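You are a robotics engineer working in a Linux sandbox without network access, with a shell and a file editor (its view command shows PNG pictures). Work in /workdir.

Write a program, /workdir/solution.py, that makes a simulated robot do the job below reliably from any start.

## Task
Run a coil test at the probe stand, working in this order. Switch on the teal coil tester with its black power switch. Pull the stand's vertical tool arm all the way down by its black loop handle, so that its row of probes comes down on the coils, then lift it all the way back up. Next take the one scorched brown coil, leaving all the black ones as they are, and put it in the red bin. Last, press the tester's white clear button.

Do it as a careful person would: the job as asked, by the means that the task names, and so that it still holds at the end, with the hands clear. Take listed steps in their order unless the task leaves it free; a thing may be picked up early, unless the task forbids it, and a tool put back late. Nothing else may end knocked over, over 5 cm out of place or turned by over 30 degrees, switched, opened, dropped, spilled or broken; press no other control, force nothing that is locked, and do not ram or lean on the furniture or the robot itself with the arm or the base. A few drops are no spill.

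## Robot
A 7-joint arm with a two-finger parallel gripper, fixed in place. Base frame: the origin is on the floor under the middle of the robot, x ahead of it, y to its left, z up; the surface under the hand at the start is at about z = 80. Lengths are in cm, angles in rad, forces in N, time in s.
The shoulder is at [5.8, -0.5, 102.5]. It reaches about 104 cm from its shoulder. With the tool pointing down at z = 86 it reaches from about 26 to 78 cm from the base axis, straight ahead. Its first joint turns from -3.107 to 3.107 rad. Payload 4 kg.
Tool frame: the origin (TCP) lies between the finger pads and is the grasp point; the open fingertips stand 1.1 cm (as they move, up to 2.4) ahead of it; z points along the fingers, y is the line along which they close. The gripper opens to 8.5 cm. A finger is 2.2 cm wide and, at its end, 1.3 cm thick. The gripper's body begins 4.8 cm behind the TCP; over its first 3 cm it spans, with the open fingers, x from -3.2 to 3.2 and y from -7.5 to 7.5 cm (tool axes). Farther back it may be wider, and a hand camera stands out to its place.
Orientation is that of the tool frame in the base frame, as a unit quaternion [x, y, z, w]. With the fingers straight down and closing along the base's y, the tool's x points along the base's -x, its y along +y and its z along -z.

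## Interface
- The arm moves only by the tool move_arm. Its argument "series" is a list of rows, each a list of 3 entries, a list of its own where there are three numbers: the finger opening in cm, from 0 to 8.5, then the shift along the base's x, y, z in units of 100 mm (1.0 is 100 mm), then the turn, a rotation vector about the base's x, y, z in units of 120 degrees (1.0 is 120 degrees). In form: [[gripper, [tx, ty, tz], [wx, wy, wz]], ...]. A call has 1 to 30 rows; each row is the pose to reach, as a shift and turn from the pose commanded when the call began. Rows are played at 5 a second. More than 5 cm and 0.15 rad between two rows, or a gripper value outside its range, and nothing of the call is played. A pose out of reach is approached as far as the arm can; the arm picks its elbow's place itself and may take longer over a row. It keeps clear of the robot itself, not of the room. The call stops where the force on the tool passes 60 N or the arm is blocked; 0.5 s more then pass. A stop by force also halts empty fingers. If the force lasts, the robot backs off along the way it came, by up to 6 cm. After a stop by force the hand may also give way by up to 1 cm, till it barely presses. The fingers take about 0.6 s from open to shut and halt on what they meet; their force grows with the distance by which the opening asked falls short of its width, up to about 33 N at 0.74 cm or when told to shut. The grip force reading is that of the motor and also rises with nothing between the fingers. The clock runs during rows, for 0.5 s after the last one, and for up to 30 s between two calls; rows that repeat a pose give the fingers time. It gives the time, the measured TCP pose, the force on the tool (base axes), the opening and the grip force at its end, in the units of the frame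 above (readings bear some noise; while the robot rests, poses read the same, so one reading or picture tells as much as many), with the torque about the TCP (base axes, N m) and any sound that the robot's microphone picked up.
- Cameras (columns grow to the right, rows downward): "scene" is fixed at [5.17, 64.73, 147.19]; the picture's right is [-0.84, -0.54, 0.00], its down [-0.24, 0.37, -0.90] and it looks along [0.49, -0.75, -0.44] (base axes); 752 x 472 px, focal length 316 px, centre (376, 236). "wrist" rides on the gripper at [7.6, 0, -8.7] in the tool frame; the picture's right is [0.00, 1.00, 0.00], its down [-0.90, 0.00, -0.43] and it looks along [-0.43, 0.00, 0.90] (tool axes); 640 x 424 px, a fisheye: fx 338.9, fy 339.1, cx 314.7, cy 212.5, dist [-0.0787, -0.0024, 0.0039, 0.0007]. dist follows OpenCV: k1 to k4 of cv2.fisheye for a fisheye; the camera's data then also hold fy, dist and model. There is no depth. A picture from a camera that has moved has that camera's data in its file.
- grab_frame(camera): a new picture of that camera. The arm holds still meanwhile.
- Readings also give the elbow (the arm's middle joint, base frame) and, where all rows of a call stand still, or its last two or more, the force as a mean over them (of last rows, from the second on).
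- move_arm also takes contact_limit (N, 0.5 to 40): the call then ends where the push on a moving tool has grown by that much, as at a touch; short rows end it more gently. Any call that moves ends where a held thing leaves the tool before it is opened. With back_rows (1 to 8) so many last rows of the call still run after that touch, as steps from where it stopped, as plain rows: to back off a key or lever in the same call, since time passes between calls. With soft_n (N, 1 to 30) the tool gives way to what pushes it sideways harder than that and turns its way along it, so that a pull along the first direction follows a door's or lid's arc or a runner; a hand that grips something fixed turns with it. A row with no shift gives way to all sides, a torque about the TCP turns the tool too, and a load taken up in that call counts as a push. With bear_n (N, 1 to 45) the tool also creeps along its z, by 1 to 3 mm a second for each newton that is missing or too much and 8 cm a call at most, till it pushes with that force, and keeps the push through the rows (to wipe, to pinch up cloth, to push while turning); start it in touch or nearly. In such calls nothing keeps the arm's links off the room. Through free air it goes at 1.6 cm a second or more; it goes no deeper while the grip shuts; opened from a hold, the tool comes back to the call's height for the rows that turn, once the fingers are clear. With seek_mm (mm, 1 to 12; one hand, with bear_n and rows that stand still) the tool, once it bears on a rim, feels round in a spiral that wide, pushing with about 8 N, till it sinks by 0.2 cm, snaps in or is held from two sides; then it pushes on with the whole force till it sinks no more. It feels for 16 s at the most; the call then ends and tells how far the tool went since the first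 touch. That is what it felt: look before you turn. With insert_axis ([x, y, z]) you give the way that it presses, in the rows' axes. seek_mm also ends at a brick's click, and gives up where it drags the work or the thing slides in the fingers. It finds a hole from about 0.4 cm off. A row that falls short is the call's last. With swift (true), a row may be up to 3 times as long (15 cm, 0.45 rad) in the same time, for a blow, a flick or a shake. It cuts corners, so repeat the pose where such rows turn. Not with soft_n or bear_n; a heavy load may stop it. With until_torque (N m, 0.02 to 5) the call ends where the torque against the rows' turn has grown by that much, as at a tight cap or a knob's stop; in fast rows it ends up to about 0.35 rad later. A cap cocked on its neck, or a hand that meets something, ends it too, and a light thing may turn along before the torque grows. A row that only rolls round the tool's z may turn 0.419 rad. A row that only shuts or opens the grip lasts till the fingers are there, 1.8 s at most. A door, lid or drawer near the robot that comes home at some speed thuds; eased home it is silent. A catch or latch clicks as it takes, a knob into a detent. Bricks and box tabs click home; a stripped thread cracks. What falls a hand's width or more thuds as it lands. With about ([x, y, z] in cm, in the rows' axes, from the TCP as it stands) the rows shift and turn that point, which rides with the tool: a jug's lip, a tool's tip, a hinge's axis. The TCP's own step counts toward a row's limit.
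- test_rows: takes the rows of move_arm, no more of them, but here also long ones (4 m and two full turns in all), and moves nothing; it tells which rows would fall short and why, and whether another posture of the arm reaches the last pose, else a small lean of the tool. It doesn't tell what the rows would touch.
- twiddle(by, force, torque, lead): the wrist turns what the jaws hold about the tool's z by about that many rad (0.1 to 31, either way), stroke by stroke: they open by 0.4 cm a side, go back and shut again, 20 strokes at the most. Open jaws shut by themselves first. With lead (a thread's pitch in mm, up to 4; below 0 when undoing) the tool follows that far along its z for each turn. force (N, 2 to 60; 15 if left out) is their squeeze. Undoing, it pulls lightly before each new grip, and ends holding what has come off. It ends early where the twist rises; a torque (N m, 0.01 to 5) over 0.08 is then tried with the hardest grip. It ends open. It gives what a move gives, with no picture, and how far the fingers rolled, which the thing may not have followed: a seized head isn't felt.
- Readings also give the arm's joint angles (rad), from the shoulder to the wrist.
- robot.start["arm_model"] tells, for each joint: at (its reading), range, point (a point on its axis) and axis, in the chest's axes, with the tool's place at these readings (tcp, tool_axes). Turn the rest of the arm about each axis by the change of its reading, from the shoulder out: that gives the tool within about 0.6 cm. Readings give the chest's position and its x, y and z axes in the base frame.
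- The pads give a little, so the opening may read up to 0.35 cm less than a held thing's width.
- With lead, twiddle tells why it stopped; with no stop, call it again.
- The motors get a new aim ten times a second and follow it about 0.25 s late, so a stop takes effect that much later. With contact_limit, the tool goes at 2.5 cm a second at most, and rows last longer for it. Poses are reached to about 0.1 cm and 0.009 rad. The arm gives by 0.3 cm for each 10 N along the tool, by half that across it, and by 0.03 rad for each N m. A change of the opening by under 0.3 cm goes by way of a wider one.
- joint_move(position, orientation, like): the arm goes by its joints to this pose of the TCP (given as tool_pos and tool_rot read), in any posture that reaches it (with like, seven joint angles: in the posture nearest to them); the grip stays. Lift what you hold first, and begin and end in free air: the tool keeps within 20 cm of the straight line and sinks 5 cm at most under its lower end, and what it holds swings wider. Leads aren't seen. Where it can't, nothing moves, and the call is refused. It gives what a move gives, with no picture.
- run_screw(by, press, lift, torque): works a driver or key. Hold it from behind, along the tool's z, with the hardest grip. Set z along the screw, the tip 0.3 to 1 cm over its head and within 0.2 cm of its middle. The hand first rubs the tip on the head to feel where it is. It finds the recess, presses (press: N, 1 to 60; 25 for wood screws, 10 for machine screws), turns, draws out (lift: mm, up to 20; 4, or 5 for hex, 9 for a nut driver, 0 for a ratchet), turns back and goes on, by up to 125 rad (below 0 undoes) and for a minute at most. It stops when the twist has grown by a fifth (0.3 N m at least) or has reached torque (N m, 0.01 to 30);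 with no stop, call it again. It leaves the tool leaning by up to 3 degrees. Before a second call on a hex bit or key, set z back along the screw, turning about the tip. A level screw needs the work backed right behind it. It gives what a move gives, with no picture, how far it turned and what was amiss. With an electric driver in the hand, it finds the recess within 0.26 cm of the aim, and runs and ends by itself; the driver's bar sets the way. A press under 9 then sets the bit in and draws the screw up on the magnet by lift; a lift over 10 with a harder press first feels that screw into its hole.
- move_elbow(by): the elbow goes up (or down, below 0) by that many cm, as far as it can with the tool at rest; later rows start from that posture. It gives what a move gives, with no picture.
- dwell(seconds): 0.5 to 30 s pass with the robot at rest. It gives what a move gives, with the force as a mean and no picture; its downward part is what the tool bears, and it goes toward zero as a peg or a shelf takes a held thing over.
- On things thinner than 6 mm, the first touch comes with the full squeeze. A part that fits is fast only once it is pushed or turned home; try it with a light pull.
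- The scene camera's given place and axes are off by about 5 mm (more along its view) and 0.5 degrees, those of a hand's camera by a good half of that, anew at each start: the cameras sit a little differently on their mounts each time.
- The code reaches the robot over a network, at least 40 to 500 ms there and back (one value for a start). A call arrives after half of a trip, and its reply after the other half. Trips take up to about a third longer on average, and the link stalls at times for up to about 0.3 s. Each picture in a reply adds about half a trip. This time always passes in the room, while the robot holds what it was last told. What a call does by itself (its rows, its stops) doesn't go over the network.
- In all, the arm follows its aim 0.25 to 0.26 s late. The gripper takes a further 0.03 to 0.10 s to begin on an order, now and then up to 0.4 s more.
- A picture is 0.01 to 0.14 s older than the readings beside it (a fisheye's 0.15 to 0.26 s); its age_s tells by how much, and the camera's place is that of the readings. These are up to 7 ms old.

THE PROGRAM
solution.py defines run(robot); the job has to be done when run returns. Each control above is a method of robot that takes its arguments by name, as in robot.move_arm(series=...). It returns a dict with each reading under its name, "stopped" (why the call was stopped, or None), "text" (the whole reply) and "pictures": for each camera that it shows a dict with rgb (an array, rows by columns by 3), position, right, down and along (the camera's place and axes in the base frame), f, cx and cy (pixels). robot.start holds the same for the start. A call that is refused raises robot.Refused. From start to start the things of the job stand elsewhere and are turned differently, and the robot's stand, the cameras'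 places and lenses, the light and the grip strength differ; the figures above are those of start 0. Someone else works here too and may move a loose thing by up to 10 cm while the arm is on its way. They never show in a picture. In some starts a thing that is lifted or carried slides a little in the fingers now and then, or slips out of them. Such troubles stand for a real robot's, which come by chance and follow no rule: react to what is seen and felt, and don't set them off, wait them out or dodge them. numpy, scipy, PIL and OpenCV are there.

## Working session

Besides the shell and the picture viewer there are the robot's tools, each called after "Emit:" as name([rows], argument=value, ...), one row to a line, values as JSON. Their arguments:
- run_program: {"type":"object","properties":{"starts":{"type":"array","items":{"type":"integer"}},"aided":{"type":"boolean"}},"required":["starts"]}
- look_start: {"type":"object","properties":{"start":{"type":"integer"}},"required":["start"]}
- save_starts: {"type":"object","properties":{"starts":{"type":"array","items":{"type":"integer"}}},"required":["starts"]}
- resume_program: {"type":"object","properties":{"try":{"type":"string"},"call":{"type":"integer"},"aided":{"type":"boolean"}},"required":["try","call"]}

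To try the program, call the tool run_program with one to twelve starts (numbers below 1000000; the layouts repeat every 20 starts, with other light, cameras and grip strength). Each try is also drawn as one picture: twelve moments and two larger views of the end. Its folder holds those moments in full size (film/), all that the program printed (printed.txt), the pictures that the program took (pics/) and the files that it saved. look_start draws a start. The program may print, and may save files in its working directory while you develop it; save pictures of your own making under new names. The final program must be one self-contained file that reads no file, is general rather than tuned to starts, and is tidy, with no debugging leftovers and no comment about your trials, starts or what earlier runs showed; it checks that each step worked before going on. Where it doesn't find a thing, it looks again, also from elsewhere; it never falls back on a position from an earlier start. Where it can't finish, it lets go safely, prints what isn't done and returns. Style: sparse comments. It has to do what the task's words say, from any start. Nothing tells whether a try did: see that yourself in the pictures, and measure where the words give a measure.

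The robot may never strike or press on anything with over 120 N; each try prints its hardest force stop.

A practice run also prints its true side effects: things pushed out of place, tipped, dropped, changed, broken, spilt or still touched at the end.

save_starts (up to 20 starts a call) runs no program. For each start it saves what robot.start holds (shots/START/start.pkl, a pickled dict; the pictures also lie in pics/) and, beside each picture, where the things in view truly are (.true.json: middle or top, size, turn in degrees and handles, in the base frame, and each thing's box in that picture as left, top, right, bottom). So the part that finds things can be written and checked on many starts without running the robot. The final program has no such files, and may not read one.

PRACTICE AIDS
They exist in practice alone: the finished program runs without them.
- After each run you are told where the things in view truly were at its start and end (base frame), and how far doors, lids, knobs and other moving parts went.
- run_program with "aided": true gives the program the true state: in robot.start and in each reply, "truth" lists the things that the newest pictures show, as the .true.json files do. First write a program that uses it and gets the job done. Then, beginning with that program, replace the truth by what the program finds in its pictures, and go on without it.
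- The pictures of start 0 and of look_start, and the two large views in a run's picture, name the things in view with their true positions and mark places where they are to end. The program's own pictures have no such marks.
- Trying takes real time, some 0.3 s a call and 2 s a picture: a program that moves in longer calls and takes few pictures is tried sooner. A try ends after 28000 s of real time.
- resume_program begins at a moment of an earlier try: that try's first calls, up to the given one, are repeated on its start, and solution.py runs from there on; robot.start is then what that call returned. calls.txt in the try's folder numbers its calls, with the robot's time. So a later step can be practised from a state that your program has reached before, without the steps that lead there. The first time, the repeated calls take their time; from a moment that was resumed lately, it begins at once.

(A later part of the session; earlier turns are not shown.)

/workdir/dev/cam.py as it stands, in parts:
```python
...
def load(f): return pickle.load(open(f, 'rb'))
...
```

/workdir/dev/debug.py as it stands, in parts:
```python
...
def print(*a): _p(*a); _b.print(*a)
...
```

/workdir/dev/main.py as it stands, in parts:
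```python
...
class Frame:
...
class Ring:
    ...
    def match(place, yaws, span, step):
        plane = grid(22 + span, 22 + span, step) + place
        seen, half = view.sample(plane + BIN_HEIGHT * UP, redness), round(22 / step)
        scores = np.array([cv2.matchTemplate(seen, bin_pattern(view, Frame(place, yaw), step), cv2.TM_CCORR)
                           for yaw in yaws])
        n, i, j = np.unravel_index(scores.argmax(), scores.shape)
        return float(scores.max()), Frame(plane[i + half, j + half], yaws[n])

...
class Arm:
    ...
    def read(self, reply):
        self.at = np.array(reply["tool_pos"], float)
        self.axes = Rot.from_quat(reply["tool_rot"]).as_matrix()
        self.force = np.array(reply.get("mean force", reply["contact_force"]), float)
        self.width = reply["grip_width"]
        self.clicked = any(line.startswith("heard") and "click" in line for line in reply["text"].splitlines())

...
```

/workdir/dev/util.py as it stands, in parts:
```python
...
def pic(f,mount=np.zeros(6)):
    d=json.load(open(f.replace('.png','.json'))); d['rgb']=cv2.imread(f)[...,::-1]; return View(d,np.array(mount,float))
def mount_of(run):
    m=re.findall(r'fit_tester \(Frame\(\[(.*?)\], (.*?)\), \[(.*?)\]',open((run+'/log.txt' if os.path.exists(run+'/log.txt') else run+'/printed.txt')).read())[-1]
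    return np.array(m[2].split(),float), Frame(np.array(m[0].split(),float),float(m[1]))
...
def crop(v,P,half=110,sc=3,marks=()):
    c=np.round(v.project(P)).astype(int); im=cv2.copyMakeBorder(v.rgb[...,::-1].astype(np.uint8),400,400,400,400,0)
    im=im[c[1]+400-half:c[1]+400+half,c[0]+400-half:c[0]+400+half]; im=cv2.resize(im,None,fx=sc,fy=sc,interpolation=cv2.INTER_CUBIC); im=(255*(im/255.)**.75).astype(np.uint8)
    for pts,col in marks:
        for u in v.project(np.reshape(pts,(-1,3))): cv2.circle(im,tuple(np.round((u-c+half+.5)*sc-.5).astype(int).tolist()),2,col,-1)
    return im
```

```bash
cd /workdir && sed -n 401,900p dev/main.py
```

```text
        i, j = np.unravel_index(share.argmax(), share.shape)
        cv2.circle(share, (int(j), int(i)), 14, 0, -1)
        _, frame = match(plane[i, j], np.arange(0, 180, 10), 10, 0.5)
        found.append(match(frame.origin, frame.yaw + np.arange(-10, 11, 2), 2, 0.2))
    return max(found, key=lambda f: f[0])


def bin_holds_coil(view, frame):
    """Whether the coil's grey foot or its brown ring shows against the bin's red floor."""
    floor = frame.out(grid(BIN_FOOT[0] - 0.5, BIN_FOOT[1] - 0.5, 0.1) + UP)
    grey = (view.sample(floor, view.hues()[0]) < 0.2).astype(np.uint8)
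    if cv2.morphologyEx(grey, cv2.MORPH_OPEN, np.ones((4, 4), np.uint8)).mean() > 0.02:
        return True
    places = [(b, view.on_level(b.pixel, floor[0, 0, 2])) for b in brown_blobs(view)]
    return any(b.fits(p) and all(abs(frame.into(p)[:2]) < BIN_FOOT) for b, p in places)


# ---------------------------------------------------------------- the arm

class Arm:
    """Moves to absolute poses, keeping count of the pose last commanded."""

    def __init__(self, robot):
        self.robot = robot
        start = robot.start
        self.read(start)
        joints = np.array(start["arm_model"]["point"], float)
        self.shoulder = joints[1] + start["chest position"]
        self.stretch = np.linalg.norm(joints[3] - joints[1]) + np.linalg.norm(joints[5] - joints[3])
        self.hand_length = np.linalg.norm(start["arm_model"]["tcp"] - joints[5])
        self.grip, self.carrying = 8.5, False
        self.pos = self.at.copy()
        self.att = attitude_of(self.axes, self.azimuth(self.at) + 180 + np.degrees(start["joint angles"][6]))
        camera = start["pictures"]["wrist"]
        self.camera_place = (np.array(camera["position"]) - self.at) @ self.axes
        self.camera_along = np.array(camera["along"]) @ self.axes
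        self.mount = np.zeros(6)

    def read(self, reply):
        self.at = np.array(reply["tool_pos"], float)
        self.axes = Rot.from_quat(reply["tool_rot"]).as_matrix()
        self.force = np.array(reply.get("mean force", reply["contact_force"]), float)
        self.width = reply["grip_width"]
        self.clicked = any(line.startswith("heard") and "click" in line for line in reply["text"].splitlines())

    def azimuth(self, point):
        return bearing(point - self.shoulder)

    def reach_left(self, pos, axes):
        """How far the wrist is from being stretched out or folded up."""
        distance = np.linalg.norm(pos - self.hand_length * axes[:, 2] - self.shoulder)
        return min(distance - 25, self.stretch - distance)

    def reaches(self, pos, att):
        return self.reach_left(pos, tool_axes(att)) > 2

    def upright(self, pos, spin, least=0):
        """The attitude with the least outward lean in which the arm reaches pos with ease."""
        options = [attitude(lean, self.azimuth(pos), spin) for lean in range(least, 56)]
        return next((att for att in options if self.reaches(pos, att)), options[0])

    def move(self, pos=None, att=None, grip=None, step=4.0, turn=7.5, hold=0, **limits):
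        """A straight move; returns why it stopped early, or None."""
        goal = np.concatenate([self.pos if pos is None else pos, self.att if att is None else att])
        here = np.concatenate([self.pos, self.att])
        self.grip = self.grip if grip is None else float(np.clip(grip, 0, 8.5))
        change = goal - here
        angle = np.linalg.norm(change[3:5]) + abs(change[5])
        count = max(1, int(np.ceil(max(np.linalg.norm(change[:3]) / step, angle / turn))))
        way = [here + change * k / count for k in range(1, count + 1)] + [goal] * hold
        size = int(np.clip(150 * count / (angle + 1), 1, 30))
        for k in range(0, len(way), size):
            axes = tool_axes(self.att)
            rows = [[self.grip, ((pose[:3] - self.pos) / 10).tolist(),
                     (Rot.from_matrix(tool_axes(pose[3:]) @ axes.T).as_rotvec(degrees=True) / 120).tolist()]
                    for pose in way[k:k + size]]
            reply = self.robot.move_arm(series=rows, **limits)
            self.read(reply)
            self.pos, self.att = np.split(way[k:k + size][-1].copy(), 2)
            if reply["stopped"]:
                self.take_as_commanded()
            if self.carrying and self.width < 0.25:
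                self.carrying = False
                raise Slipped()
            if reply["stopped"]:
                return reply["stopped"]
        return None

    def take_as_commanded(self):
        self.pos, self.att = self.at.copy(), attitude_of(self.axes, self.att[2])

    def off_by(self, pos, att):
        return np.linalg.norm(self.at - pos), np.degrees(Rot.from_matrix(tool_axes(att) @ self.axes.T).magnitude())

    def travel(self, pos=None, att=None, **options):
        """A move through free air that has to arrive."""
        pos = self.pos if pos is None else pos
        att = self.att if att is None else att
        for _ in range(3):
            why = self.move(pos, att, **options)
            shift, turn = self.off_by(pos, att)
            if shift < 0.5 and turn < 1.5:
                return
            if why and np.linalg.norm(self.force) > 12:
                break
            self.move(hold=1)
            self.take_as_commanded()
        if shift > 2 or turn > 6:
            raise NotDone(f"the arm did not get to {np.round(pos, 1)} ({why})")

    def set_grip(self, grip):
        self.move(grip=grip, hold=3)

    def look(self, camera="wrist"):
        reply = self.robot.grab_frame(camera=camera)
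        return View(reply["pictures"][camera], self.mount if camera == "wrist" else np.zeros(6))

    def look_from(self, pos, att=None, grip=None):
        self.travel(pos, att, grip=grip, hold=2)
        return self.look()

    def facing(self, target, axes, distance, rise=0.0):
        """Where the TCP must be for the hand camera to face a target; rise keeps it above the fingers."""
        return target - axes @ (self.camera_place + distance * unit(self.camera_along + [0, 0, rise]))


# ---------------------------------------------------------------- the job

class Job:
    def __init__(self, robot):
        self.arm = Arm(robot)
        self.first_views = [View(robot.start["pictures"][name]) for name in ("wrist", "scene")]
        self.home = self.arm.pos.copy()
        self.tester = self.stand = self.bin = None
        self.bench_z = BENCH_Z

    def survey(self, first_azimuth):
        """Views of the bench from high up, going outward from one bearing."""
        for change in (0, -40, 40, -80, 80):
            azimuth = float(np.clip(first_azimuth + change, -110, 110))
            while abs(azimuth - bearing(self.arm.pos)) > 45:
                self.go_high(bearing(self.arm.pos) + 40 * np.sign(azimuth - bearing(self.arm.pos)))
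            self.go_high(azimuth)
            yield self.arm.look()

    def go_high(self, azimuth):
        pos = np.linalg.norm(self.home[:2]) * heading(azimuth) + self.home[2] * UP
        self.arm.travel(pos, attitude(15, azimuth, self.arm.azimuth(pos) + 25), hold=2)

    # ---- power switch

    def tester_guesses(self):
        for view in self.first_views:
            score, frame = find_tester(view)
            if score > 0.7:
                yield frame
        for view in self.survey(bearing(self.home)):
            score, frame = find_tester(view)
            if score > 0.65:
                yield frame

    def measure_tester(self, frame):
        """Look at the tester from several sides, which also shows how the hand camera sits."""
        arm = self.arm
        azimuth = arm.azimuth(frame.origin)
        sightings = []
        for lean, spin, distance in ((30, 20, 27), (8, 25, 21), (15, 100, 21), (25, 180, 18)):
            att = attitude(lean, azimuth, azimuth + spin)
            while lean < 40 and not arm.reaches(arm.facing(frame.origin, tool_axes(att), distance), att):
                lean += 2
                att = attitude(lean, azimuth, azimuth + spin)
            view = arm.look_from(arm.facing(frame.origin, tool_axes(att), distance), att)
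            score, seen = match_panel(view, [frame.origin], frame.yaw + np.arange(-6, 7, 1.5), 4, 0.2)
            if score < 0.45 and not sightings:
                return False
            frame = seen if score > 0.55 else frame
            sightings.append((view, read_labels(view, frame)))
        if sum(len(labels) >= 2 for _, labels in sightings) < 3:
            return False
        self.tester, arm.mount, error = fit_tester(sightings, frame)
        self.bench_z = self.tester.origin[2] - PANEL_HEIGHT
        self.stand = self.stand or Frame(self.tester.out(STAND_FROM_TESTER), self.tester.yaw)
        return error < 1.0

    def view_display(self):
        target = self.tester.out(DISPLAY)
        azimuth = self.arm.azimuth(target)
        att = attitude(25, azimuth, azimuth + 25)
        self.go(self.arm.facing(target, tool_axes(att), 30), att, grip=8.5, hold=2)
        return self.arm.look()

    def switch_on(self):
        if not any(self.measure_tester(frame) for frame in self.tester_guesses()):
            raise NotDone("the tester was not found")
        arm, tester = self.arm, self.tester
        top = tester.out(KNOB)
        # A slight lean keeps the finger links off the display housing.
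        off = arm.upright(top + (TIP + 1.5) * UP, tester.yaw + 180, least=6)
        along = tool_axes(off)[:, 2]
        hold = top - 0.85 * UP - (TIP - 0.85) * along
        for _ in range(3):
            turned = knob_turn(arm.look_from(hold - 5 * along, off, grip=3.0), tester)
            if turned is None:
                continue
            turned = 0 if abs(turned) < 12 else turned
            arm.travel(att=off - [0, 0, turned], grip=2.4)
            if not arm.move(hold, step=1.0, contact_limit=8):
                arm.set_grip(0)
                if 0.5 < arm.width < 1.6:
                    arm.move(att=off - [0, 0, 93], turn=4, hold=1, until_torque=0.6)
                arm.set_grip(arm.width + 0.7)
            arm.move(hold - 4 * along, step=1.5)
            turned = knob_turn(arm.look(), tester)
            arm.travel(hold - 5 * along + 3 * UP - 6 * tester.axes[:, 0], attitude(20, arm.azimuth(top), arm.att[2]))
            if display_lit(self.view_display(), tester) and (turned is None or turned > 75):
                return
        raise NotDone("the tester's display did not light up")

    # ---- probe arm

    def locate_handle(self, guess, span):
        arm = self.arm
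        for aside in (0, -7, 7):
            front = Frame(guess.out([0, aside, 0]), guess.yaw)
            spin = max(guess.yaw, arm.azimuth(guess.origin) + 10)
            views = [arm.look_from(front.out([-16, 2, 2]), attitude(58, guess.yaw, spin), grip=8.5),
                     arm.look_from(front.out([-14, 0, 5]), attitude(60, guess.yaw, guess.yaw + 90))]
            frame, contrast = find_handle(views, front, span)
            if contrast > 0.45:
                return frame, views
        raise NotDone("the probe arm's handle was not found")

    def holds_handle(self):
        return 1.2 < self.arm.width < 2.4

    def slide(self, direction, push, distance):
        """Take the handle up (+1) or down (-1), easing into its end stop; True if it is there."""
        arm = self.arm
        begin = arm.at[2]
        if distance > 2.5:
            arm.move(arm.pos + direction * (distance - 1.5) * UP, step=0.5, contact_limit=30)
        while self.holds_handle() and abs(arm.at[2] - begin) < distance + 4:
            before = arm.at[2]
            arm.move(arm.pos + direction * 0.5 * UP, step=0.17, hold=2, contact_limit=30)
            resistance = -direction * arm.force[2]
            if resistance > push and abs(arm.at[2] - before) < 0.15 or resistance > 2 * push:
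                return self.holds_handle()
        return False

    def work_probe_arm(self):
        arm = self.arm
        handle, views = self.locate_handle(Frame(self.stand.out(HANDLE_HEIGHT * UP), self.stand.yaw), (6, 6, 5))
        self.stand = Frame(np.append(handle.origin[:2], self.bench_z), handle.yaw)
        top, was_down = handle.origin[2], False
        for _ in range(3):
            att = attitude(60, handle.yaw, handle.yaw + 90)
            along = tool_axes(att)[:, 2]
            close = arm.look_from(handle.origin - 7 * along, att, grip=4.5)
            handle, _ = find_handle(views + [close], handle, (0.5, 0.5, 0.5))
            if not arm.move(handle.origin, step=1.0, contact_limit=8):
                arm.set_grip(0)
            if not was_down and self.holds_handle():
                was_down = self.slide(-1, 16, arm.at[2] - (top - STROKE)) and top - arm.at[2] > STROKE - 1
            if self.holds_handle():
                self.slide(1, 8, top - arm.at[2])
            level = arm.at[2]
            arm.move(np.append(arm.pos[:2], level), step=0.4, hold=1)
            arm.set_grip(4.5)
            arm.move(arm.pos - 9 * along, step=2.0)
            handle, views = self.locate_handle(Frame(np.append(handle.origin[:2], level), handle.yaw), (2, 2, 5))
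            if was_down and handle.origin[2] > top - 0.4:
                return
        raise NotDone("the probe arm is not back up" if was_down else "the probe arm did not go all the way down")

    # ---- moving among the things on the bench

    def clearance(self, pos, axes):
        centres = pos + HAND[:, :3] @ axes.T
        gaps = [centres[:, 2] - self.bench_z]
        for frame, boxes in ((self.stand, STAND_BOXES), (self.tester, TESTER_BOXES), (self.bin, BIN_BOXES)):
            if frame is not None:
                local = frame.into(centres)
                gaps += [np.linalg.norm(local - np.clip(local, *box), axis=1) for box in boxes]
        return (np.min(gaps, 0) - HAND[:, 3]).min()

    def choose(self, spot, places, cost=None, room=1.5):
        """The most upright attitude of low cost in which the hand has reach and room at its places."""
        azimuth = self.arm.azimuth(spot)
        best = (np.inf, None)
        for lean, aside, spin in product(range(0, 56, 5), (0, -15, 20, 40, 60), range(20, 201, 10)):
            att = attitude(lean, azimuth + aside, azimuth + spin)
            total = 0.5 * lean + 0.02 * abs(aside) + 0.05 * spin
            if total < best[0]:
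                axes = tool_axes(att)
                total += cost(axes) if cost else 0
            if total < best[0]:
                total += 40 * max(max(room - self.clearance(p, axes), 4 - self.arm.reach_left(p, axes), 0)
                                  for p in places(axes))
            if total < best[0]:
                best = (total, att)
        return best[1]

    def in_front(self, point):
        """The nearest place before the stand where the hand is free to turn."""
        x, y, z = self.stand.into(point)
        return self.stand.out([min(x, -15), y, max(z, 22)])

    def go(self, pos, att, **options):
        """Travel straight where there is room, else by way of the free space before the stand."""
        arm = self.arm
        way = np.linspace([*arm.pos, *arm.att], [*pos, *att], 15)
        room = [self.clearance(pose[:3], tool_axes(pose[3:])) for pose in way]
        if min(room) < min(4, room[0], room[-1]) - 0.2:
            arm.travel(self.in_front(arm.pos))
            arm.travel(self.in_front(pos), att)
        arm.travel(pos, att, **options)

    def look_down_at(self, spot, shifts=(0,)):
        def places(axes):
            return [self.arm.facing(spot, axes, 31, rise=1) + shift * axes[:, 1] for shift in shifts]

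        att = self.choose(spot, places, room=3)
        views = []
        for pos in places(tool_axes(att)):
            self.go(pos, att, hold=2)
            views.append(self.arm.look())
        return views

    # ---- coil

    def locate_bin(self, views):
        found = (find_bin(view, self.bench_z) for view in chain(views, self.survey(bearing(self.arm.pos))))
        self.bin = next((frame for score, frame in found if score > 0.7), self.bin)
        if self.bin is None:
            raise NotDone("the red bin was not found")

    def bin_stayed(self, view):
        """Whether the bin shows where it was; its place is brought up to date."""
        score, frame = find_bin(view, self.bench_z, near=self.bin.origin)
        if score < 0.3:
            return False
        before, self.bin = self.bin, frame
        return score > 0.6 and np.linalg.norm(frame.origin - before.origin) < 1.5

    def view_bin(self):
        for n in range(6):
            view, = self.look_down_at(self.bin.origin)
            if self.bin_stayed(view):
                return view
            if n % 2:
                self.locate_bin([self.arm.look("scene")])
        raise NotDone("the red bin was lost from sight")

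    def look_over_tray(self, y):
        att = attitude(50, self.stand.yaw, self.stand.yaw)
        views = []
        for shift in (4.5, -4.5):
            self.go(self.stand.out([-7, y + shift, 27.5]), att, grip=8.5, hold=2)
            views.append(self.arm.look())
        return views

    def find_coil(self, last_place):
        """Look for the brown ring on the tray and on the bench, nearest to where it was last first."""
        x, y, _ = self.stand.into(last_place)
        spots = [(2, -5), (2, 6), (2, -12), (min(x, -11), y), (-14, y - 14), (-14, y + 14), (-28, y)]
        for spot in sorted(spots, key=lambda s: np.hypot(s[0] - x, s[1] - y)):
            if spot[0] > TRAY_FRONT:
                views = self.look_over_tray(spot[1])
            else:
                views = self.look_down_at(self.stand.out([*spot, 0]), (4.5, -4.5))
            rings = [r for r in find_rings(*views) if self.could_rest_at(r.point) and
                     np.linalg.norm((r.point - last_place)[:2]) < 35]
            if rings:
                return max(rings, key=lambda r: sum(b.length * b.width for b in r.blobs))
        raise NotDone("the scorched coil was not found")

    def could_rest_at(self, point):
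        x, y, z = self.stand.into(point)
        on_tray = TRAY_FRONT - 2 < x < 22 and abs(y) < 17 and TRAY_HEIGHT - 1 < z < TRAY_HEIGHT + 7
        return on_tray or x < 0 and 0 < z < BIN_HEIGHT + 2

    def plan_grasp(self, ring):
        """Attitude, opening, TCP from the ring, and where the held coil's middle will be (or None)."""
        stand = self.stand
        if stand.into(ring.point)[2] > TRAY_HEIGHT + 2.5:
            # Standing in its slot: reach in under the probes and pinch the ring's near half.
            att = attitude(50, stand.yaw, stand.yaw)
            return att, 2.6, stand.axes @ [0.7, 0, 0.25] - TIP * tool_axes(att)[:, 2], np.array([1.5, 2.0, 4.0])

        def offset(axes):
            """Lying down: the fingertips' lowest corners go a little below the ring's middle."""
            corner = axes @ [1.1 * np.clip(-4 * axes[2, 0], -1, 1), 0, TIP]
            return -corner - (0.55 - 1.5 * abs(axes[2, 1])) * UP

        def places(axes):
            return [ring.point + offset(axes) + shift for shift in (0, 3.3 * UP, -8 * axes[:, 2])]

        def misfit(axes):
            return 60 * abs(axes[:, 1] @ ring.direction) + 120 * abs(axes[2, 1])

        att = self.choose(ring.point, places, misfit, room=0.6)
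        axes = tool_axes(att)
        return att, 2.4 + 2.4 * abs(axes[:, 1] @ ring.direction), offset(axes), None

    def pick(self, ring):
        """Take the coil by its ring; returns the point of the tool frame to bring over the bin's middle."""
        arm = self.arm
        att, opening, offset, middle = self.plan_grasp(ring)
        along = tool_axes(att)[:, 2]
        for back in (8, 3.5):
            self.go(ring.point + offset - back * along, att, grip=opening, hold=2)
            ring = ring.seen_again(arm.look())
            if ring is None:
                raise Slipped()
        if arm.move(ring.point + offset, step=1.0, contact_limit=4):
            arm.move(arm.pos - 0.25 * along)
        arm.set_grip(0)
        if not 0.25 < arm.width < 3.4:
            arm.set_grip(opening)
            raise Slipped()
        arm.carrying = True
        arm.move(arm.pos + self.stand.axes @ [-0.7, 0, 3.3], step=0.5)
        arm.travel(self.in_front(arm.pos), step=2.5)
        return middle

    def plan_release(self, middle):
        """Attitude and TCP that hold the coil just over the bin's floor."""
        def place(axes):
            return self.bin.origin + 4 * UP - axes @ ([0, 0, TIP - 0.5] if middle is None else middle)

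        def crosswise(axes):
            """A coil picked up lying down reaches out from the fingers: it goes in lengthwise."""
            return 90 * abs(axes[:, 1 if self.arm.width < 2.2 else 0] @ self.bin.axes[:, 0])

        att = self.choose(self.bin.origin, lambda axes: [place(axes) + z * UP for z in (0, 8)],
                          crosswise if middle is None else None, room=1.0)
        return att, place(tool_axes(att))

    def put_in_bin(self, middle):
        arm = self.arm
        for _ in range(4):
            self.view_bin()
            att, low = self.plan_release(middle)
            self.go(low + 8 * UP, att, hold=2)
            if not self.bin_stayed(arm.look()):
                continue
            arm.move(low, step=1.0, hold=1, contact_limit=5)
            if self.bin_stayed(arm.look()):
                arm.carrying = False
                arm.set_grip(arm.width + 2)
            arm.travel(low + 8 * UP, step=2.0)
            if not arm.carrying:
                return
        raise NotDone("the red bin did not stay in place")

    def bin_coil(self):
        arm = self.arm
        self.locate_bin(self.first_views)
        place = self.stand.out([7, -4, 0])
        for _ in range(6):
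            ring = self.find_coil(place)
            try:
                self.put_in_bin(self.pick(ring))
            except Slipped:
                arm.move(arm.pos - 4 * arm.axes[:, 2], step=1.0)
            place = arm.pos + 4 * arm.axes[:, 2]
            if bin_holds_coil(self.view_bin(), self.bin):
                return
        raise NotDone("the scorched coil is not in the bin")

    # ---- clear button

    def press_clear(self):
        arm, tester = self.arm, self.tester
        top = tester.out(BUTTON)
        for _ in range(3):
            att = arm.upright(top + (TIP + 1.5) * UP, arm.azimuth(top) + 25)
            along = tool_axes(att)[:, 2]
            touch = top - TIP * along
            self.view_display()
            arm.travel(touch + 5 * UP, attitude(np.linalg.norm(att[:2]) + 5, arm.azimuth(top), att[2]), grip=0)
            arm.travel(touch + UP, att, step=1.5, hold=1)
            arm.move(touch - 0.5 * UP, step=0.2, hold=2, contact_limit=10)
            clicked = arm.clicked
            while arm.force[2] < 6 and touch[2] - arm.pos[2] < 1.8:
                arm.move(arm.pos - 0.2 * UP, hold=2)
                clicked |= arm.clicked
            pressed = clicked and arm.force[2] > 4
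            arm.move(touch + 2 * UP, step=1.0)
            if pressed:
                self.view_display()
                return
        raise NotDone("the clear button did not click")

    def withdraw(self):
        self.go_high(bearing(self.arm.pos))

    def let_go(self):
        arm = self.arm
        if arm.carrying:
```

```bash
cd /workdir && cat dev/debug.py dev/build.sh dev/ed.py dev/util.py dev/mont.py; ls runs runs/007* | head -80
```

```text
# ======== debug wrapper
import time as _time
import builtins as _b
np.set_printoptions(precision=2, suppress=True, linewidth=220)
_DROPS = None
_log = []
def _p(*a): _log.append(' '.join(str(x) for x in a))
def print(*a): _p(*a); _b.print(*a)
_run = run
def _fmt(v):
    if isinstance(v, Frame): return f"Frame({np.round(v.origin,2)}, {v.yaw:.1f})"
    if isinstance(v, (tuple, list)): return '(' + ', '.join(_fmt(x) for x in v) + ')'
    if isinstance(v, dict): return str(list(v))
    if isinstance(v, (float, np.floating)): return '%.2f' % v
    if isinstance(v, Blob): return 'blob%s' % np.round(v.pixel).astype(int)
    if isinstance(v, Ring): return 'ring(%s miss %.2f dir %.0f %s)' % (np.round(v.point, 2), v.miss, bearing(v.direction), _fmt(v.blobs))
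    if isinstance(v, View): return 'view'
    return str(v)
def _wrapped(f, name):
    def g(*a, **k):
        t = _time.process_time(); r = f(*a, **k); _p('   ', name, _fmt(r), '[%.1fs]' % (_time.process_time() - t)); return r
    return g
for _n in 'find_tester match_panel read_labels fit_tester knob_turn display_lit display_change find_handle find_bin find_rings bin_holds_coil'.split():
    if _n in globals(): globals()[_n] = _wrapped(globals()[_n], _n)
Ring.seen_again = _wrapped(Ring.seen_again, 'seen_again')
for _n in 'plan_grasp plan_release find_coil'.split(): setattr(Job, _n, _wrapped(getattr(Job, _n), _n))
_arms = []
_init = Arm.__init__
def _init2(s, r): _init(s, r); _arms.append(s)
Arm.__init__ = _init2
class _Spy:
    def __init__(s, r):
        s.r = r; s.start = r.start; s.Refused = r.Refused; s.n = 0; s.rows = 0
        rng = np.random.default_rng(int(np.asarray(r.start['pictures']['wrist']['rgb'], np.int64).sum()))
        s.drop = int(rng.integers(*_DROPS)) if _DROPS else None
    def __getattr__(s, name):
        f = getattr(s.r, name)
        def g(**k):
            dropped = False
            if name == 'move_arm' and s.drop is not None and _arms and _arms[0].carrying:
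                rows = k['series']
                if s.rows + len(rows) >= s.drop:
                    cut = s.drop - s.rows
                    k = dict(series=rows[:cut] + [[3.0] + list(rows[min(cut + d, len(rows) - 1)][1:]) for d in (0, 0)])
                    f(**k); s.n += 1
                    k = dict(series=[[0.0, [0, 0, 0], [0, 0, 0]]] * 3)
                    dropped = True; print('TEST DROP after row', s.drop); s.drop = None
                s.rows += len(rows)
            rep = f(**k); s.n += 1
            if dropped: rep = dict(rep, stopped='test drop')
            if name == 'grab_frame':
                _p(s.n, 'picture', k['camera'])
                for t in rep.get('truth') or []:
                    if t['name'] in ('reject bin',) or t['name'] == 'coil part' and t.get('tilt', 0) > 4: _p('      truth', t['name'], t['centre'], t['yaw'], t['tilt'])
            elif 'tool_pos' in rep:
                extra = [l for l in rep['text'].split('\n') if not l.startswith(('t:', 'tool_', 'contact_f', 'torque', 'grip_w', 'finger_f', 'joint', 'elbow', 'chest', 'mean f', 'stopped'))]
                _p(s.n, 't%.1f' % rep['t'], len(k.get('series', [])), rep['tool_pos'], attitude_of(Rot.from_quat(rep['tool_rot']).as_matrix(), 90).round(0), 'F', np.round(rep.get('mean force', rep['contact_force']), 1).tolist(), 'w', rep['grip_width'], 'q', np.round(rep['joint angles'], 2).tolist(), 'STOP ' + str(rep['stopped'])[:90] if rep['stopped'] else '', *extra)
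                if rep['stopped'] and 'torque grew' not in rep['stopped']: _b.print(s.n, rep['tool_pos'], str(rep['stopped'])[:110])
            return rep
        return g
def run(robot):
    try:
        _run(_Spy(robot))
    finally:
        open('log.txt', 'w').write('\n'.join(_log) + '\n')
#!/bin/bash
cd /workdir; cat dev/main.py dev/debug.py > solution.py
[ -n "$1" ] && sed -i "s/^_DROPS = None/_DROPS = ($1)/" solution.py
python3 -c "import solution" && echo built
class Ed:
    def __init__(s,p): s.p=p; s.s=open(p).read()
    def rep(s,a,b):
        assert s.s.count(a)==1,(s.s.count(a),a)
        s.s=s.s.replace(a,b)
    def between(s,a,b,new):
        i=s.s.index(a); j=s.s.index(b,i) if b else len(s.s)
        s.s=s.s[:i]+new+s.s[j:]
    def save(s): open(s.p,'w').write(s.s)
import sys,json,glob,pickle,os,re,time
sys.path.insert(0,'/workdir/dev')
from main import *
np.set_printoptions(precision=2,suppress=True,linewidth=220)
def pic(f,mount=np.zeros(6)):
    d=json.load(open(f.replace('.png','.json'))); d['rgb']=cv2.imread(f)[...,::-1]; return View(d,np.array(mount,float))
def mount_of(run):
    m=re.findall(r'fit_tester \(Frame\(\[(.*?)\], (.*?)\), \[(.*?)\]',open((run+'/log.txt' if os.path.exists(run+'/log.txt') else run+'/printed.txt')).read())[-1]
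    return np.array(m[2].split(),float), Frame(np.array(m[0].split(),float),float(m[1]))
def truth(i):
    d={}
    for c in ('scene','wrist'):
        for t in json.load(open(f'/workdir/shots/{i%20}/pics/000_{c}.true.json'))['things']: d[t['name']]=t
    a=np.array(d['tester power switch']['centre']);b=np.array(d['tester clear button']['centre'])
    o=(a+b)/2;o[2]=86.5; yaw=round(bearing(a-b)-90)
    return dict(tester=Frame(o,yaw),handle=Frame(d['vertical tool arm']['handles'][0],yaw),coil=Frame(d['coil part']['centre'],yaw),bin=Frame(np.array(d['reject bin']['centre'])-2.5*UP,d['reject bin']['yaw']))
def crop(v,P,half=110,sc=3,marks=()):
    c=np.round(v.project(P)).astype(int); im=cv2.copyMakeBorder(v.rgb[...,::-1].astype(np.uint8),400,400,400,400,0)
    im=im[c[1]+400-half:c[1]+400+half,c[0]+400-half:c[0]+400+half]; im=cv2.resize(im,None,fx=sc,fy=sc,interpolation=cv2.INTER_CUBIC); im=(255*(im/255.)**.75).astype(np.uint8)
    for pts,col in marks:
        for u in v.project(np.reshape(pts,(-1,3))): cv2.circle(im,tuple(np.round((u-c+half+.5)*sc-.5).astype(int).tolist()),2,col,-1)
    return im
import sys,cv2,numpy as np
out=sys.argv[1]; cols=int(sys.argv[2]); sc=float(sys.argv[3])
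ims=[cv2.imread(f) for f in sys.argv[4:]]
ims=[cv2.resize(i,None,fx=sc,fy=sc,interpolation=cv2.INTER_CUBIC if sc>1 else cv2.INTER_AREA) for i in ims]
H=max(i.shape[0] for i in ims);W=max(i.shape[1] for i in ims)
ims=[cv2.copyMakeBorder(i,0,H-i.shape[0],0,W-i.shape[1],cv2.BORDER_CONSTANT) for i in ims]
while len(ims)%cols: ims.append(ims[0]*0)
cv2.imwrite(out,np.vstack([np.hstack(ims[k:k+cols]) for k in range(0,len(ims),cols)]))
runs:
002_start5
003_start4
004_start1
005_start1
005_start3
005_start6
006_start0
006_start10
006_start11
006_start12
006_start14
006_start15
006_start18
006_start19
006_start2
006_start3
006_start7
006_start9
007_start104
007_start105
007_start108
007_start109
007_start112
007_start113
007_start116
007_start117

runs/007_start104:
calls.txt
film
film.png
log.txt
pics
printed.txt
solution.py

runs/007_start105:
calls.txt
film
film.png
log.txt
pics
printed.txt
solution.py

runs/007_start108:
calls.txt
film
film.png
log.txt
pics
printed.txt
solution.py

runs/007_start109:
calls.txt
film
film.png
log.txt
pics
printed.txt
solution.py

runs/007_start112:
calls.txt
film
film.png
log.txt
pics
printed.txt
solution.py

runs/007_start113:
calls.txt
film
film.png
log.txt
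pics
printed.txt
```

```bash
cd /workdir && sed -n 895,925p dev/main.py; cat runs/007_start108/log.txt | cut -c1-220 | tail -70
```

```text
    def withdraw(self):
        self.go_high(bearing(self.arm.pos))

    def let_go(self):
        arm = self.arm
        if arm.carrying:
            arm.carrying = False
            arm.travel(self.in_front(arm.pos), attitude(20, arm.azimuth(arm.pos), arm.att[2]))
            arm.move(np.append(arm.pos[:2], self.bench_z + 3), step=1.0, contact_limit=4)
        arm.set_grip(max(arm.grip, arm.width + 1.5))
        arm.move(arm.pos - 8 * arm.axes[:, 2], step=1.0, contact_limit=15)


def run(robot):
    job = Job(robot)
    steps = [("switch on the tester", job.switch_on), ("pull the probe arm down and lift it", job.work_probe_arm),
             ("put the scorched coil in the bin", job.bin_coil), ("press the clear button", job.press_clear),
             ("withdraw the hand", job.withdraw)]
    for n, (_, step) in enumerate(steps):
        try:
            step()
        except (NotDone, robot.Refused) as trouble:
            print(f"Stopped: {trouble}. Not done: {'; '.join(name for name, _ in steps[n:])}.")
            with suppress(NotDone, robot.Refused):
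                job.let_go()
            return
    print("The coil test is done.")
37 t84.2 5 [30.42, -62.56, 113.2] [ 42. -43.  45.] F [-1.2, 1.6, -1.1] w 1.75 q [-1.02, 0.4, 0.61, 1.65, -1.47, 0.8, 0.08] 
38 t86.3 5 [30.42, -62.56, 113.68] [ 42. -43.  45.] F [0.8, -0.8, -0.4] w 1.75 q [-1.02, 0.4, 0.61, 1.64, -1.46, 0.81, 0.06] 
39 t88.2 5 [30.41, -62.56, 114.16] [ 42. -43.  45.] F [1.1, -0.5, -0.2] w 1.75 q [-1.01, 0.39, 0.61, 1.63, -1.45, 0.81, 0.05] 
40 t90.2 5 [30.41, -62.55, 114.7] [ 42. -43.  45.] F [-0.5, 1.6, -0.8] w 1.75 q [-1.01, 0.39, 0.62, 1.62, -1.43, 0.81, 0.03] 
41 t92.2 5 [30.41, -62.55, 115.21] [ 42. -43.  45.] F [-1.4, 2.2, -0.8] w 1.75 q [-1.01, 0.38, 0.62, 1.61, -1.42, 0.81, 0.01] 
42 t94.9 5 [30.43, -62.54, 115.75] [ 42. -43.  45.] F [0.7, -0.9, -0.8] w 1.75 q [-1.0, 0.38, 0.63, 1.6, -1.4, 0.82, -0.02] 
43 t96.9 5 [30.4, -62.53, 115.98] [ 42. -43.  45.] F [1.8, -2.4, -4.3] w 1.75 q [-1.0, 0.38, 0.63, 1.59, -1.39, 0.82, -0.03] 
44 t98.9 5 [30.4, -62.53, 115.99] [ 42. -43.  45.] F [-1.0, 1.6, -12.3] w 1.75 q [-1.0, 0.38, 0.63, 1.59, -1.37, 0.82, -0.04] 
45 t100.6 4 [30.39, -62.53, 115.99] [ 42. -43.  45.] F [1.2, 0.1, -0.5] w 1.75 q [-1.0, 0.38, 0.63, 1.59, -1.38, 0.82, -0.03] 
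46 t103.4 4 [30.4, -62.54, 115.95] [ 42. -43.  44.] F [0.1, -0.2, -0.7] w 4.52 q [-1.0, 0.38, 0.63, 1.59, -1.38, 0.82, -0.04] 
47 t105.3 5 [24.85, -56.92, 120.45] [ 42. -43.  44.] F [-0.6, 0.3, 0.8] w 4.52 q [-1.01, 0.19, 0.68, 1.67, -1.23, 0.89, -0.1] 
48 t109.3 15 [20.45, -49.85, 118.0] [ 41. -41. -46.] F [0.0, 0.1, 0.2] w 8.52 q [-0.96, 0.03, 0.77, 1.88, -1.12, 0.88, -1.61] 
49 picture wrist
      truth coil part [30.3, -72.6, 94.2] -135.0 13
      truth reject bin [13.0, -58.6, 82.5] 16.0 0
50 t114.0 15 [20.46, -52.65, 120.94] [ 42. -43.  44.] F [0.3, 0.0, 0.0] w 8.52 q [-1.02, 0.08, 0.76, 1.77, -1.17, 0.95, -0.06] 
51 picture wrist
      truth coil part [30.3, -72.6, 94.2] -135.0 13
      truth reject bin [13.0, -58.6, 82.5] 16.0 0
    find_handle (Frame([ 30.39 -62.55 115.92], -45.0), 0.71) [0.3s]
    find_bin (1.09, Frame([ 13.1 -58.4  80. ], 106.0)) [0.7s]
52 t119.9 16 [25.22, -57.98, 107.46] [ 35. -35. -46.] F [0.3, -0.3, 0.2] w 8.52 q [-0.93, 0.39, 0.79, 1.76, -1.32, 0.88, -1.53] 
53 picture wrist
      truth coil part [30.3, -72.6, 94.2] -135.0 13
      truth reject bin [13.0, -58.6, 82.5] 16.0 0
54 t122.6 5 [18.79, -64.37, 107.38] [ 35. -35. -46.] F [-0.3, -0.1, -0.2] w 8.52 q [-1.16, 0.54, 0.78, 1.54, -1.35, 1.08, -1.52] 
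55 picture wrist
      truth coil part [30.3, -72.6, 94.2] -135.0 13
      truth reject bin [13.0, -58.6, 82.5] 16.0 0
    find_rings (ring([ 28.55 -73.48  96.12] miss 0.05 dir -55 (blob[209 159], blob[316 158])), ring([ 81.87 -53.35  89.2 ] miss 0.06 dir 40 (blob[542 184], blob[571 187])), ring([ 57.12 -54.3   95.92] miss 0.37 dir 15 (b
    find_coil ring([ 28.55 -73.48  96.12] miss 0.05 dir -55 (blob[209 159], blob[316 158])) [0.2s]
    plan_grasp ([ 35.24 -35.47 -45.18], 2.60, [-0.8   0.81  1.79], [1.5 2.  4. ]) [0.0s]
56 t125.2 4 [23.45, -68.37, 102.92] [ 35. -35. -46.] F [0.4, -1.2, -0.3] w 2.63 q [-1.13, 0.67, 0.73, 1.47, -1.44, 1.0, -1.52] 
57 picture wrist
      truth coil part [30.3, -72.6, 94.2] -135.0 13
      truth reject bin [13.0, -58.6, 82.5] 16.0 0
    seen_again ring([ 28.6  -73.59  96.09] miss 0.06 dir -52 (blob[209 159], blob[316 158], blob[308 185])) [0.0s]
58 t127.8 4 [25.97, -70.82, 100.04] [ 35. -35. -46.] F [0.2, -0.3, 0.1] w 2.63 q [-1.13, 0.75, 0.7, 1.41, -1.48, 0.96, -1.53] 
59 picture wrist
      truth coil part [30.3, -72.6, 94.2] -135.0 13
      truth reject bin [13.0, -58.6, 82.5] 16.0 0
    seen_again ring([ 28.56 -73.55  96.11] miss 0.06 dir -50 (blob[209 159], blob[316 158], blob[308 185], blob[306 217])) [0.0s]
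60 t130.8 4 [27.84, -72.72, 97.87] [ 35. -35. -46.] F [-0.1, 0.4, 0.4] w 2.63 q [-1.12, 0.82, 0.68, 1.35, -1.51, 0.93, -1.55] 
61 t133.0 4 [27.82, -72.72, 97.87] [ 35. -35. -46.] F [0.0, 0.1, 0.2] w 0.65 q [-1.12, 0.82, 0.68, 1.35, -1.52, 0.93, -1.54] 
62 t135.4 7 [27.2, -72.23, 101.17] [ 35. -35. -46.] F [-0.5, 0.4, -0.2] w 0.65 q [-1.11, 0.78, 0.72, 1.33, -1.46, 0.97, -1.61] 
TEST DROP after row 15
64 t140.4 3 [13.46, -58.33, 102.02] [ 35. -35. -46.] F [-0.1, -0.1, 0.1] w 0.02 q [-1.26, 0.5, 0.76, 1.81, -1.42, 1.09, -1.21] STOP test drop
65 t142.3 4 [11.31, -56.16, 104.57] [ 35. -35. -46.] F [1.0, -0.6, 0.0] w 0.02 q [-1.28, 0.43, 0.79, 1.82, -1.34, 1.13, -1.24] 
66 t145.5 11 [13.4, -59.07, 101.61] [ -0.  -0. -63.] F [0.2, 0.3, 0.1] w 0.02 q [-1.07, 0.85, 1.02, 0.91, -0.7, 1.67, -2.42] 
67 picture wrist
      truth coil part [6.5, -56.1, 83.3] 11.0 109
      truth reject bin [12.9, -58.6, 82.5] 16.0 0
    find_bin (1.07, Frame([ 13.1 -58.6  80. ], 106.0)) [0.7s]
    bin_holds_coil True [0.0s]
68 t150.4 12 [45.02, -39.05, 104.17] [ 19. -17. -17.] F [0.4, 0.3, -0.1] w 8.5 q [-0.12, 0.4, 0.98, 1.64, -0.57, 0.9, -2.18] 
69 picture wrist
      truth coil part [6.5, -56.1, 83.3] 11.0 109
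      truth reject bin [12.9, -58.6, 82.5] 16.0 0
70 t152.9 4 [48.7, -45.04, 94.88] [  3.  -4. -21.] F [0.1, 0.2, 1.0] w 0.0 q [-0.44, 0.86, 0.87, 1.08, -0.65, 1.37, -2.32] 
71 t154.7 4 [48.66, -44.97, 90.92] [  0.  -0. -21.] F [0.2, 0.1, -0.3] w 0.0 q [-0.48, 0.94, 0.84, 1.02, -0.65, 1.41, -2.34] 
72 t157.7 10 [48.65, -44.99, 89.61] [  0.  -1. -21.] F [-1.1, 0.7, 3.3] w 0.0 q [-0.47, 0.95, 0.84, 1.04, -0.66, 1.38, -2.33]  heard: click
73 t159.2 3 [48.65, -44.99, 89.56] [  0.  -1. -21.] F [-1.4, 1.0, 5.0] w 0.0 q [-0.47, 0.95, 0.84, 1.04, -0.66, 1.38, -2.33] 
74 t160.8 3 [48.65, -44.99, 89.56] [  0.  -1. -21.] F [-2.0, 1.8, 7.7] w 0.0 q [-0.47, 0.95, 0.84, 1.04, -0.66, 1.38, -2.33] 
75 t162.4 3 [48.64, -44.97, 92.0] [  0.  -1. -21.] F [-0.7, 0.3, 0.1] w 0.0 q [-0.48, 0.93, 0.84, 1.0, -0.64, 1.44, -2.34] 
76 t164.6 6 [44.95, -39.19, 104.04] [ 19. -17. -17.] F [-0.5, 0.2, 0.5] w 8.55 q [-0.11, 0.41, 1.0, 1.64, -0.58, 0.9, -2.16] 
77 picture wrist
      truth coil part [6.5, -56.1, 83.3] 11.0 109
      truth reject bin [12.9, -58.6, 82.5] 16.0 0
78 t168.2 10 [28.29, -24.76, 126.93] [ 11. -10. -22.] F [-0.8, 0.7, 1.0] w 8.55 q [0.3, -0.2, 0.87, 1.27, 0.2, 1.73, -2.89] 
The coil test is done.
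```

View /workdir/runs/007_start108/film.png

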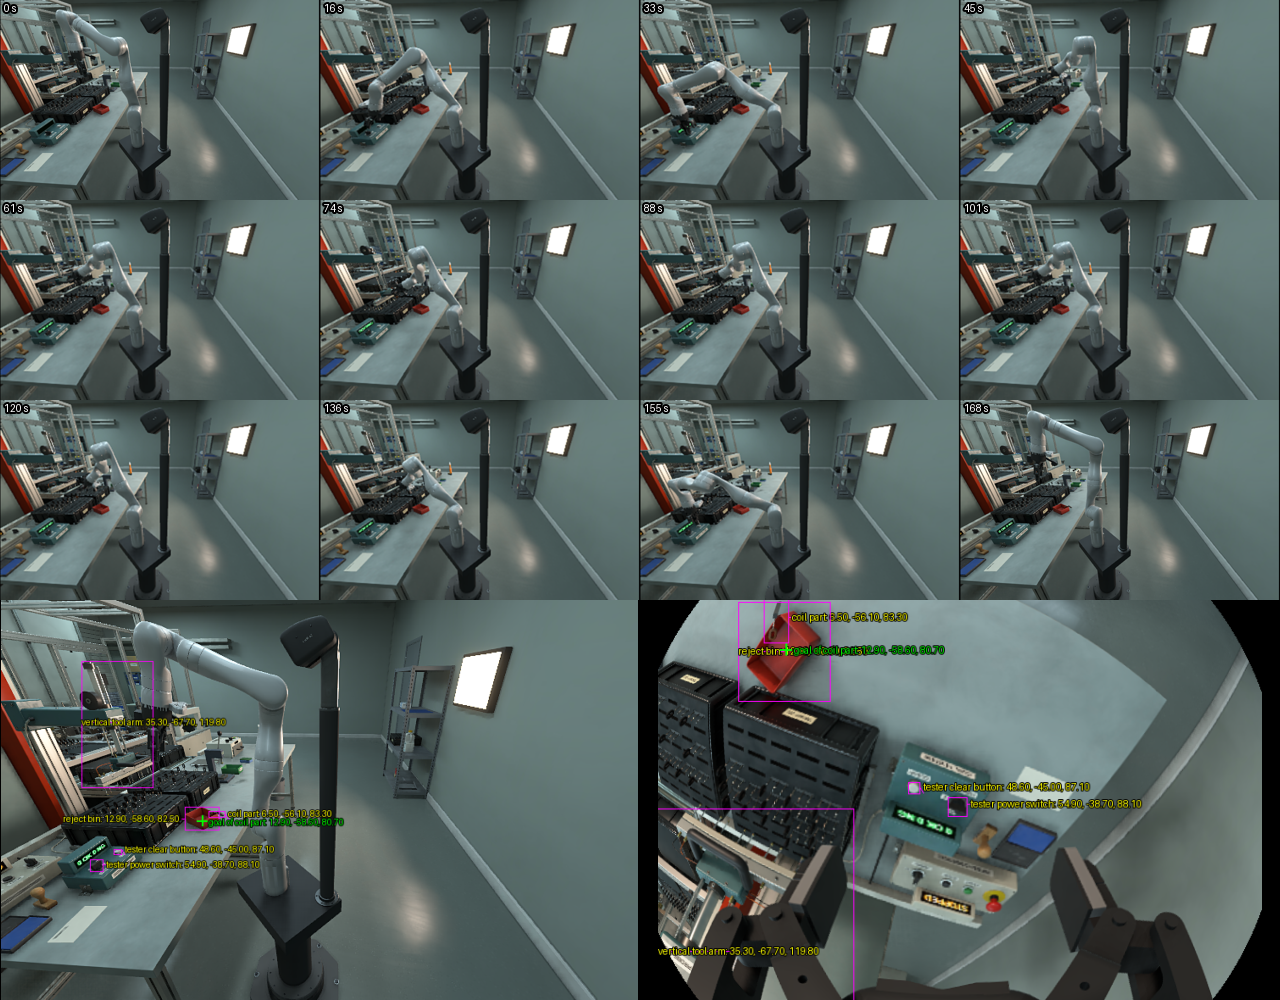

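```bash
cd /workdir && cat > dev/binpics.py <<'EOF'
from util import *
# list every picture on which bin_holds_coil was evaluated
out=[]
for run in sorted(glob.glob('/workdir/runs/00[6-9]_*'))+sorted(glob.glob('/workdir/runs/01*')):
    f=run+'/log.txt' if os.path.exists(run+'/log.txt') else run+'/printed.txt'
    L=open(f).read().split('\n')
    npic=0; frame=None; tr=None
    pics=sorted(glob.glob(run+'/pics/*.png'))
    last=None
    for l in L:
        m=re.match(r'(\d+) picture (\w+)',l)
        if m: last=(int(m[1]),m[2]); tr=None; npic+=1
        if 'truth coil' in l: tr=l.strip()
        m=re.search(r'Frame\(\[(.*?)\], (.*?)\)',l)
        if 'find_bin' in l and m: frame=(np.array(m[1].split(),float),float(m[2]))
        if 'bin_holds_coil' in l: out.append((run,last,npic,frame,l.split()[1],tr))
for o in out: print(o)
pickle.dump(out,open('/workdir/v/binpics.pkl','wb'))
EOF
cd dev && python3 binpics.py; ls ../runs/007_start108/pics | head -70
```

```text
('/workdir/runs/006_start0', (85, 'wrist'), 24, (array([ 33.87, -49.99,  80.06]), 167.3), 'True', None)
('/workdir/runs/006_start10', (74, 'wrist'), 20, (array([  8.27, -58.81,  80.08]), 41.3), 'True', None)
('/workdir/runs/006_start11', (75, 'wrist'), 20, (array([ 36.44, -64.01,  80.02]), 118.3), 'True', None)
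('/workdir/runs/006_start14', (85, 'wrist'), 25, (array([47.58,  8.71, 80.07]), 32.5), 'True', None)
('/workdir/runs/006_start15', (73, 'wrist'), 20, (array([44.51, -7.42, 79.97]), 70.9), 'True', None)
('/workdir/runs/006_start18', (75, 'wrist'), 20, (array([  2.07, -58.74,  80.03]), 1.1), 'True', None)
('/workdir/runs/006_start19', (75, 'wrist'), 20, (array([ 51.28, -60.08,  79.93]), 62.3), 'True', None)
('/workdir/runs/006_start2', (75, 'wrist'), 21, (array([ 17.28, -62.08,  80.01]), 138.2), 'True', None)
('/workdir/runs/006_start3', (76, 'wrist'), 21, (array([ 43.58, -58.13,  79.95]), 178.8), 'True', None)
('/workdir/runs/006_start7', (71, 'wrist'), 20, (array([ 27.32, -35.44,  80.01]), 24.3), 'True', None)
('/workdir/runs/007_start104', (70, 'wrist'), 17, (array([ 22.  , -33.7 ,  79.99]), 160.0), 'False', 'truth coil part [-2.5, -77.4, 82.3] 43.0 90')
('/workdir/runs/007_start104', (85, 'wrist'), 22, (array([ 22.  , -33.7 ,  79.99]), 160.0), 'False', 'truth coil part [-2.7, -77.1, 82.3] 53.0 90')
('/workdir/runs/007_start104', (102, 'wrist'), 27, (array([ 22.  , -33.7 ,  79.99]), 160.0), 'False', 'truth coil part [19.7, -64.0, 82.3] 37.0 90')
('/workdir/runs/007_start104', (133, 'wrist'), 39, (array([ 22.  , -33.7 ,  79.99]), 160.0), 'True', 'truth coil part [22.0, -33.5, 82.7] -27.0 90')
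('/workdir/runs/007_start105', (67, 'wrist'), 17, (array([ 37.1 , -44.2 ,  79.95]), 44.0), 'False', 'truth coil part [61.7, -29.7, 92.7] -98.0 84')
('/workdir/runs/007_start105', (89, 'wrist'), 25, (array([ 37.1 , -44.2 ,  79.95]), 44.0), 'True', 'truth coil part [36.2, -42.2, 81.1] -44.0 84')
('/workdir/runs/007_start108', (67, 'wrist'), 17, (array([ 13.1, -58.6,  80. ]), 106.0), 'True', 'truth coil part [6.5, -56.1, 83.3] 11.0 109')
('/workdir/runs/007_start109', (68, 'wrist'), 17, (array([ 16.5 , -62.6 ,  80.02]), 26.0), 'True', 'truth coil part [16.5, -63.3, 81.1] -98.0 84')
('/workdir/runs/007_start112', (69, 'wrist'), 18, (array([  9.  , -40.7 ,  80.06]), 126.0), 'False', 'truth coil part [4.3, -60.3, 80.7] -66.0 84')
('/workdir/runs/007_start112', (84, 'wrist'), 23, (array([  9.  , -40.7 ,  80.06]), 126.0), 'False', 'truth coil part [4.8, -58.8, 80.7] -29.0 84')
('/workdir/runs/007_start112', (108, 'wrist'), 31, (array([  9.  , -40.7 ,  80.06]), 126.0), 'True', 'truth coil part [11.0, -41.4, 81.1] -140.0 84')
('/workdir/runs/007_start113', (68, 'wrist'), 17, (array([ 29.6 , -45.8 ,  80.18]), 22.0), 'False', 'truth coil part [35.0, -69.9, 92.7] -139.0 84')
('/workdir/runs/007_start113', (90, 'wrist'), 25, (array([ 29.8 , -45.8 ,  80.18]), 22.0), 'True', 'truth coil part [29.5, -43.8, 81.1] -72.0 84')
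('/workdir/runs/007_start116', (68, 'wrist'), 17, (array([ 13.2 , -42.8 ,  79.98]), 76.0), 'False', 'truth coil part [32.3, -34.8, 82.3] 21.0 90')
('/workdir/runs/007_start116', (82, 'wrist'), 22, (array([ 13.2 , -42.8 ,  79.98]), 76.0), 'False', 'truth coil part [32.5, -34.6, 82.3] 15.0 90')
('/workdir/runs/007_start116', (107, 'wrist'), 30, (array([ 13.2 , -42.7 ,  79.98]), 76.0), 'True', 'truth coil part [13.0, -43.6, 82.7] 80.0 90')
('/workdir/runs/007_start117', (68, 'wrist'), 17, (array([  4.5 , -54.  ,  80.03]), 12.0), 'True', 'truth coil part [2.1, -55.0, 81.1] 39.0 84')
000_scene.json
000_scene.png
000_wrist.json
000_wrist.png
002_wrist.json
002_wrist.png
005_wrist.json
005_wrist.png
007_wrist.json
007_wrist.png
010_wrist.json
010_wrist.png
012_wrist.json
012_wrist.png
021_wrist.json
021_wrist.png
025_wrist.json
025_wrist.png
028_wrist.json
028_wrist.png
030_wrist.json
030_wrist.png
033_wrist.json
033_wrist.png
064_wrist.json
064_wrist.png
066_wrist.json
066_wrist.png
069_wrist.json
069_wrist.png
071_wrist.json
071_wrist.png
073_wrist.json
073_wrist.png
076_wrist.json
076_wrist.png
086_wrist.json
086_wrist.png
088_wrist.json
088_wrist.png
098_wrist.json
098_wrist.png
```

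```bash
cd /workdir && cat runs/007_start108/calls.txt | head -30; cat runs/007_start108/pics/098_wrist.json | head -c 900; ls runs/007_start108/pics | tail -12
```

```text
1 3.3 s move_arm
2 3.8 s grab_frame
3 6.5 s move_arm
4 7.0 s grab_frame
5 11.1 s move_arm
6 11.5 s grab_frame
7 15.8 s move_arm
8 16.3 s grab_frame
9 19.1 s move_arm
10 19.6 s grab_frame
11 21.2 s move_arm
12 24.2 s move_arm
13 26.4 s move_arm
14 32.3 s move_arm
15 34.3 s move_arm
16 35.9 s move_arm
17 36.3 s grab_frame
18 38.2 s move_arm
19 41.4 s move_arm
20 41.8 s grab_frame
21 45.2 s move_arm
22 45.7 s grab_frame
23 49.9 s move_arm
24 50.4 s grab_frame
25 53.5 s move_arm
26 53.9 s grab_frame
27 58.2 s move_arm
28 60.4 s move_arm
29 65.3 s move_arm
30 67.3 s move_arm
{"position": [35.5, -34.88, 108.87], "right": [0.3236, 0.9281, -0.1838], "down": [0.6703, -0.0878, 0.7368], "along": [0.6678, -0.3617, -0.6506], "f": 338.9, "cx": 314.7, "cy": 212.5, "fy": 339.1, "dist": [-0.0787, -0.0024, 0.0039, 0.0007], "model": "fisheye", "age_s": 0.238}071_wrist.json
071_wrist.png
073_wrist.json
073_wrist.png
076_wrist.json
076_wrist.png
086_wrist.json
086_wrist.png
088_wrist.json
088_wrist.png
098_wrist.json
098_wrist.png
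```

```bash
cd /workdir/dev && cat > binmont.py <<'EOF'
from util import *
out=pickle.load(open('/workdir/v/binpics.pkl','rb'))
ims=[]
for run,last,npic,frame,res,tr in out:
    pics=[p for p in sorted(glob.glob(run+'/pics/*.png')) if '/000_' not in p]
    v=pic(pics[npic-1],mount_of(run)[0]); F=Frame(*frame)
    if res=='False': continue
    im=crop(v,F.origin,half=110,sc=1.45)
    cv2.putText(im,run[-12:],(3,14),0,.5,(0,255,255),1); ims.append(im)
while len(ims)%6: ims.append(ims[0]*0)
cv2.imwrite('/workdir/v/b.png',np.vstack([np.hstack(ims[k:k+6]) for k in range(0,len(ims),6)]))
EOF
python3 binmont.py
```

```text
(no output)
```

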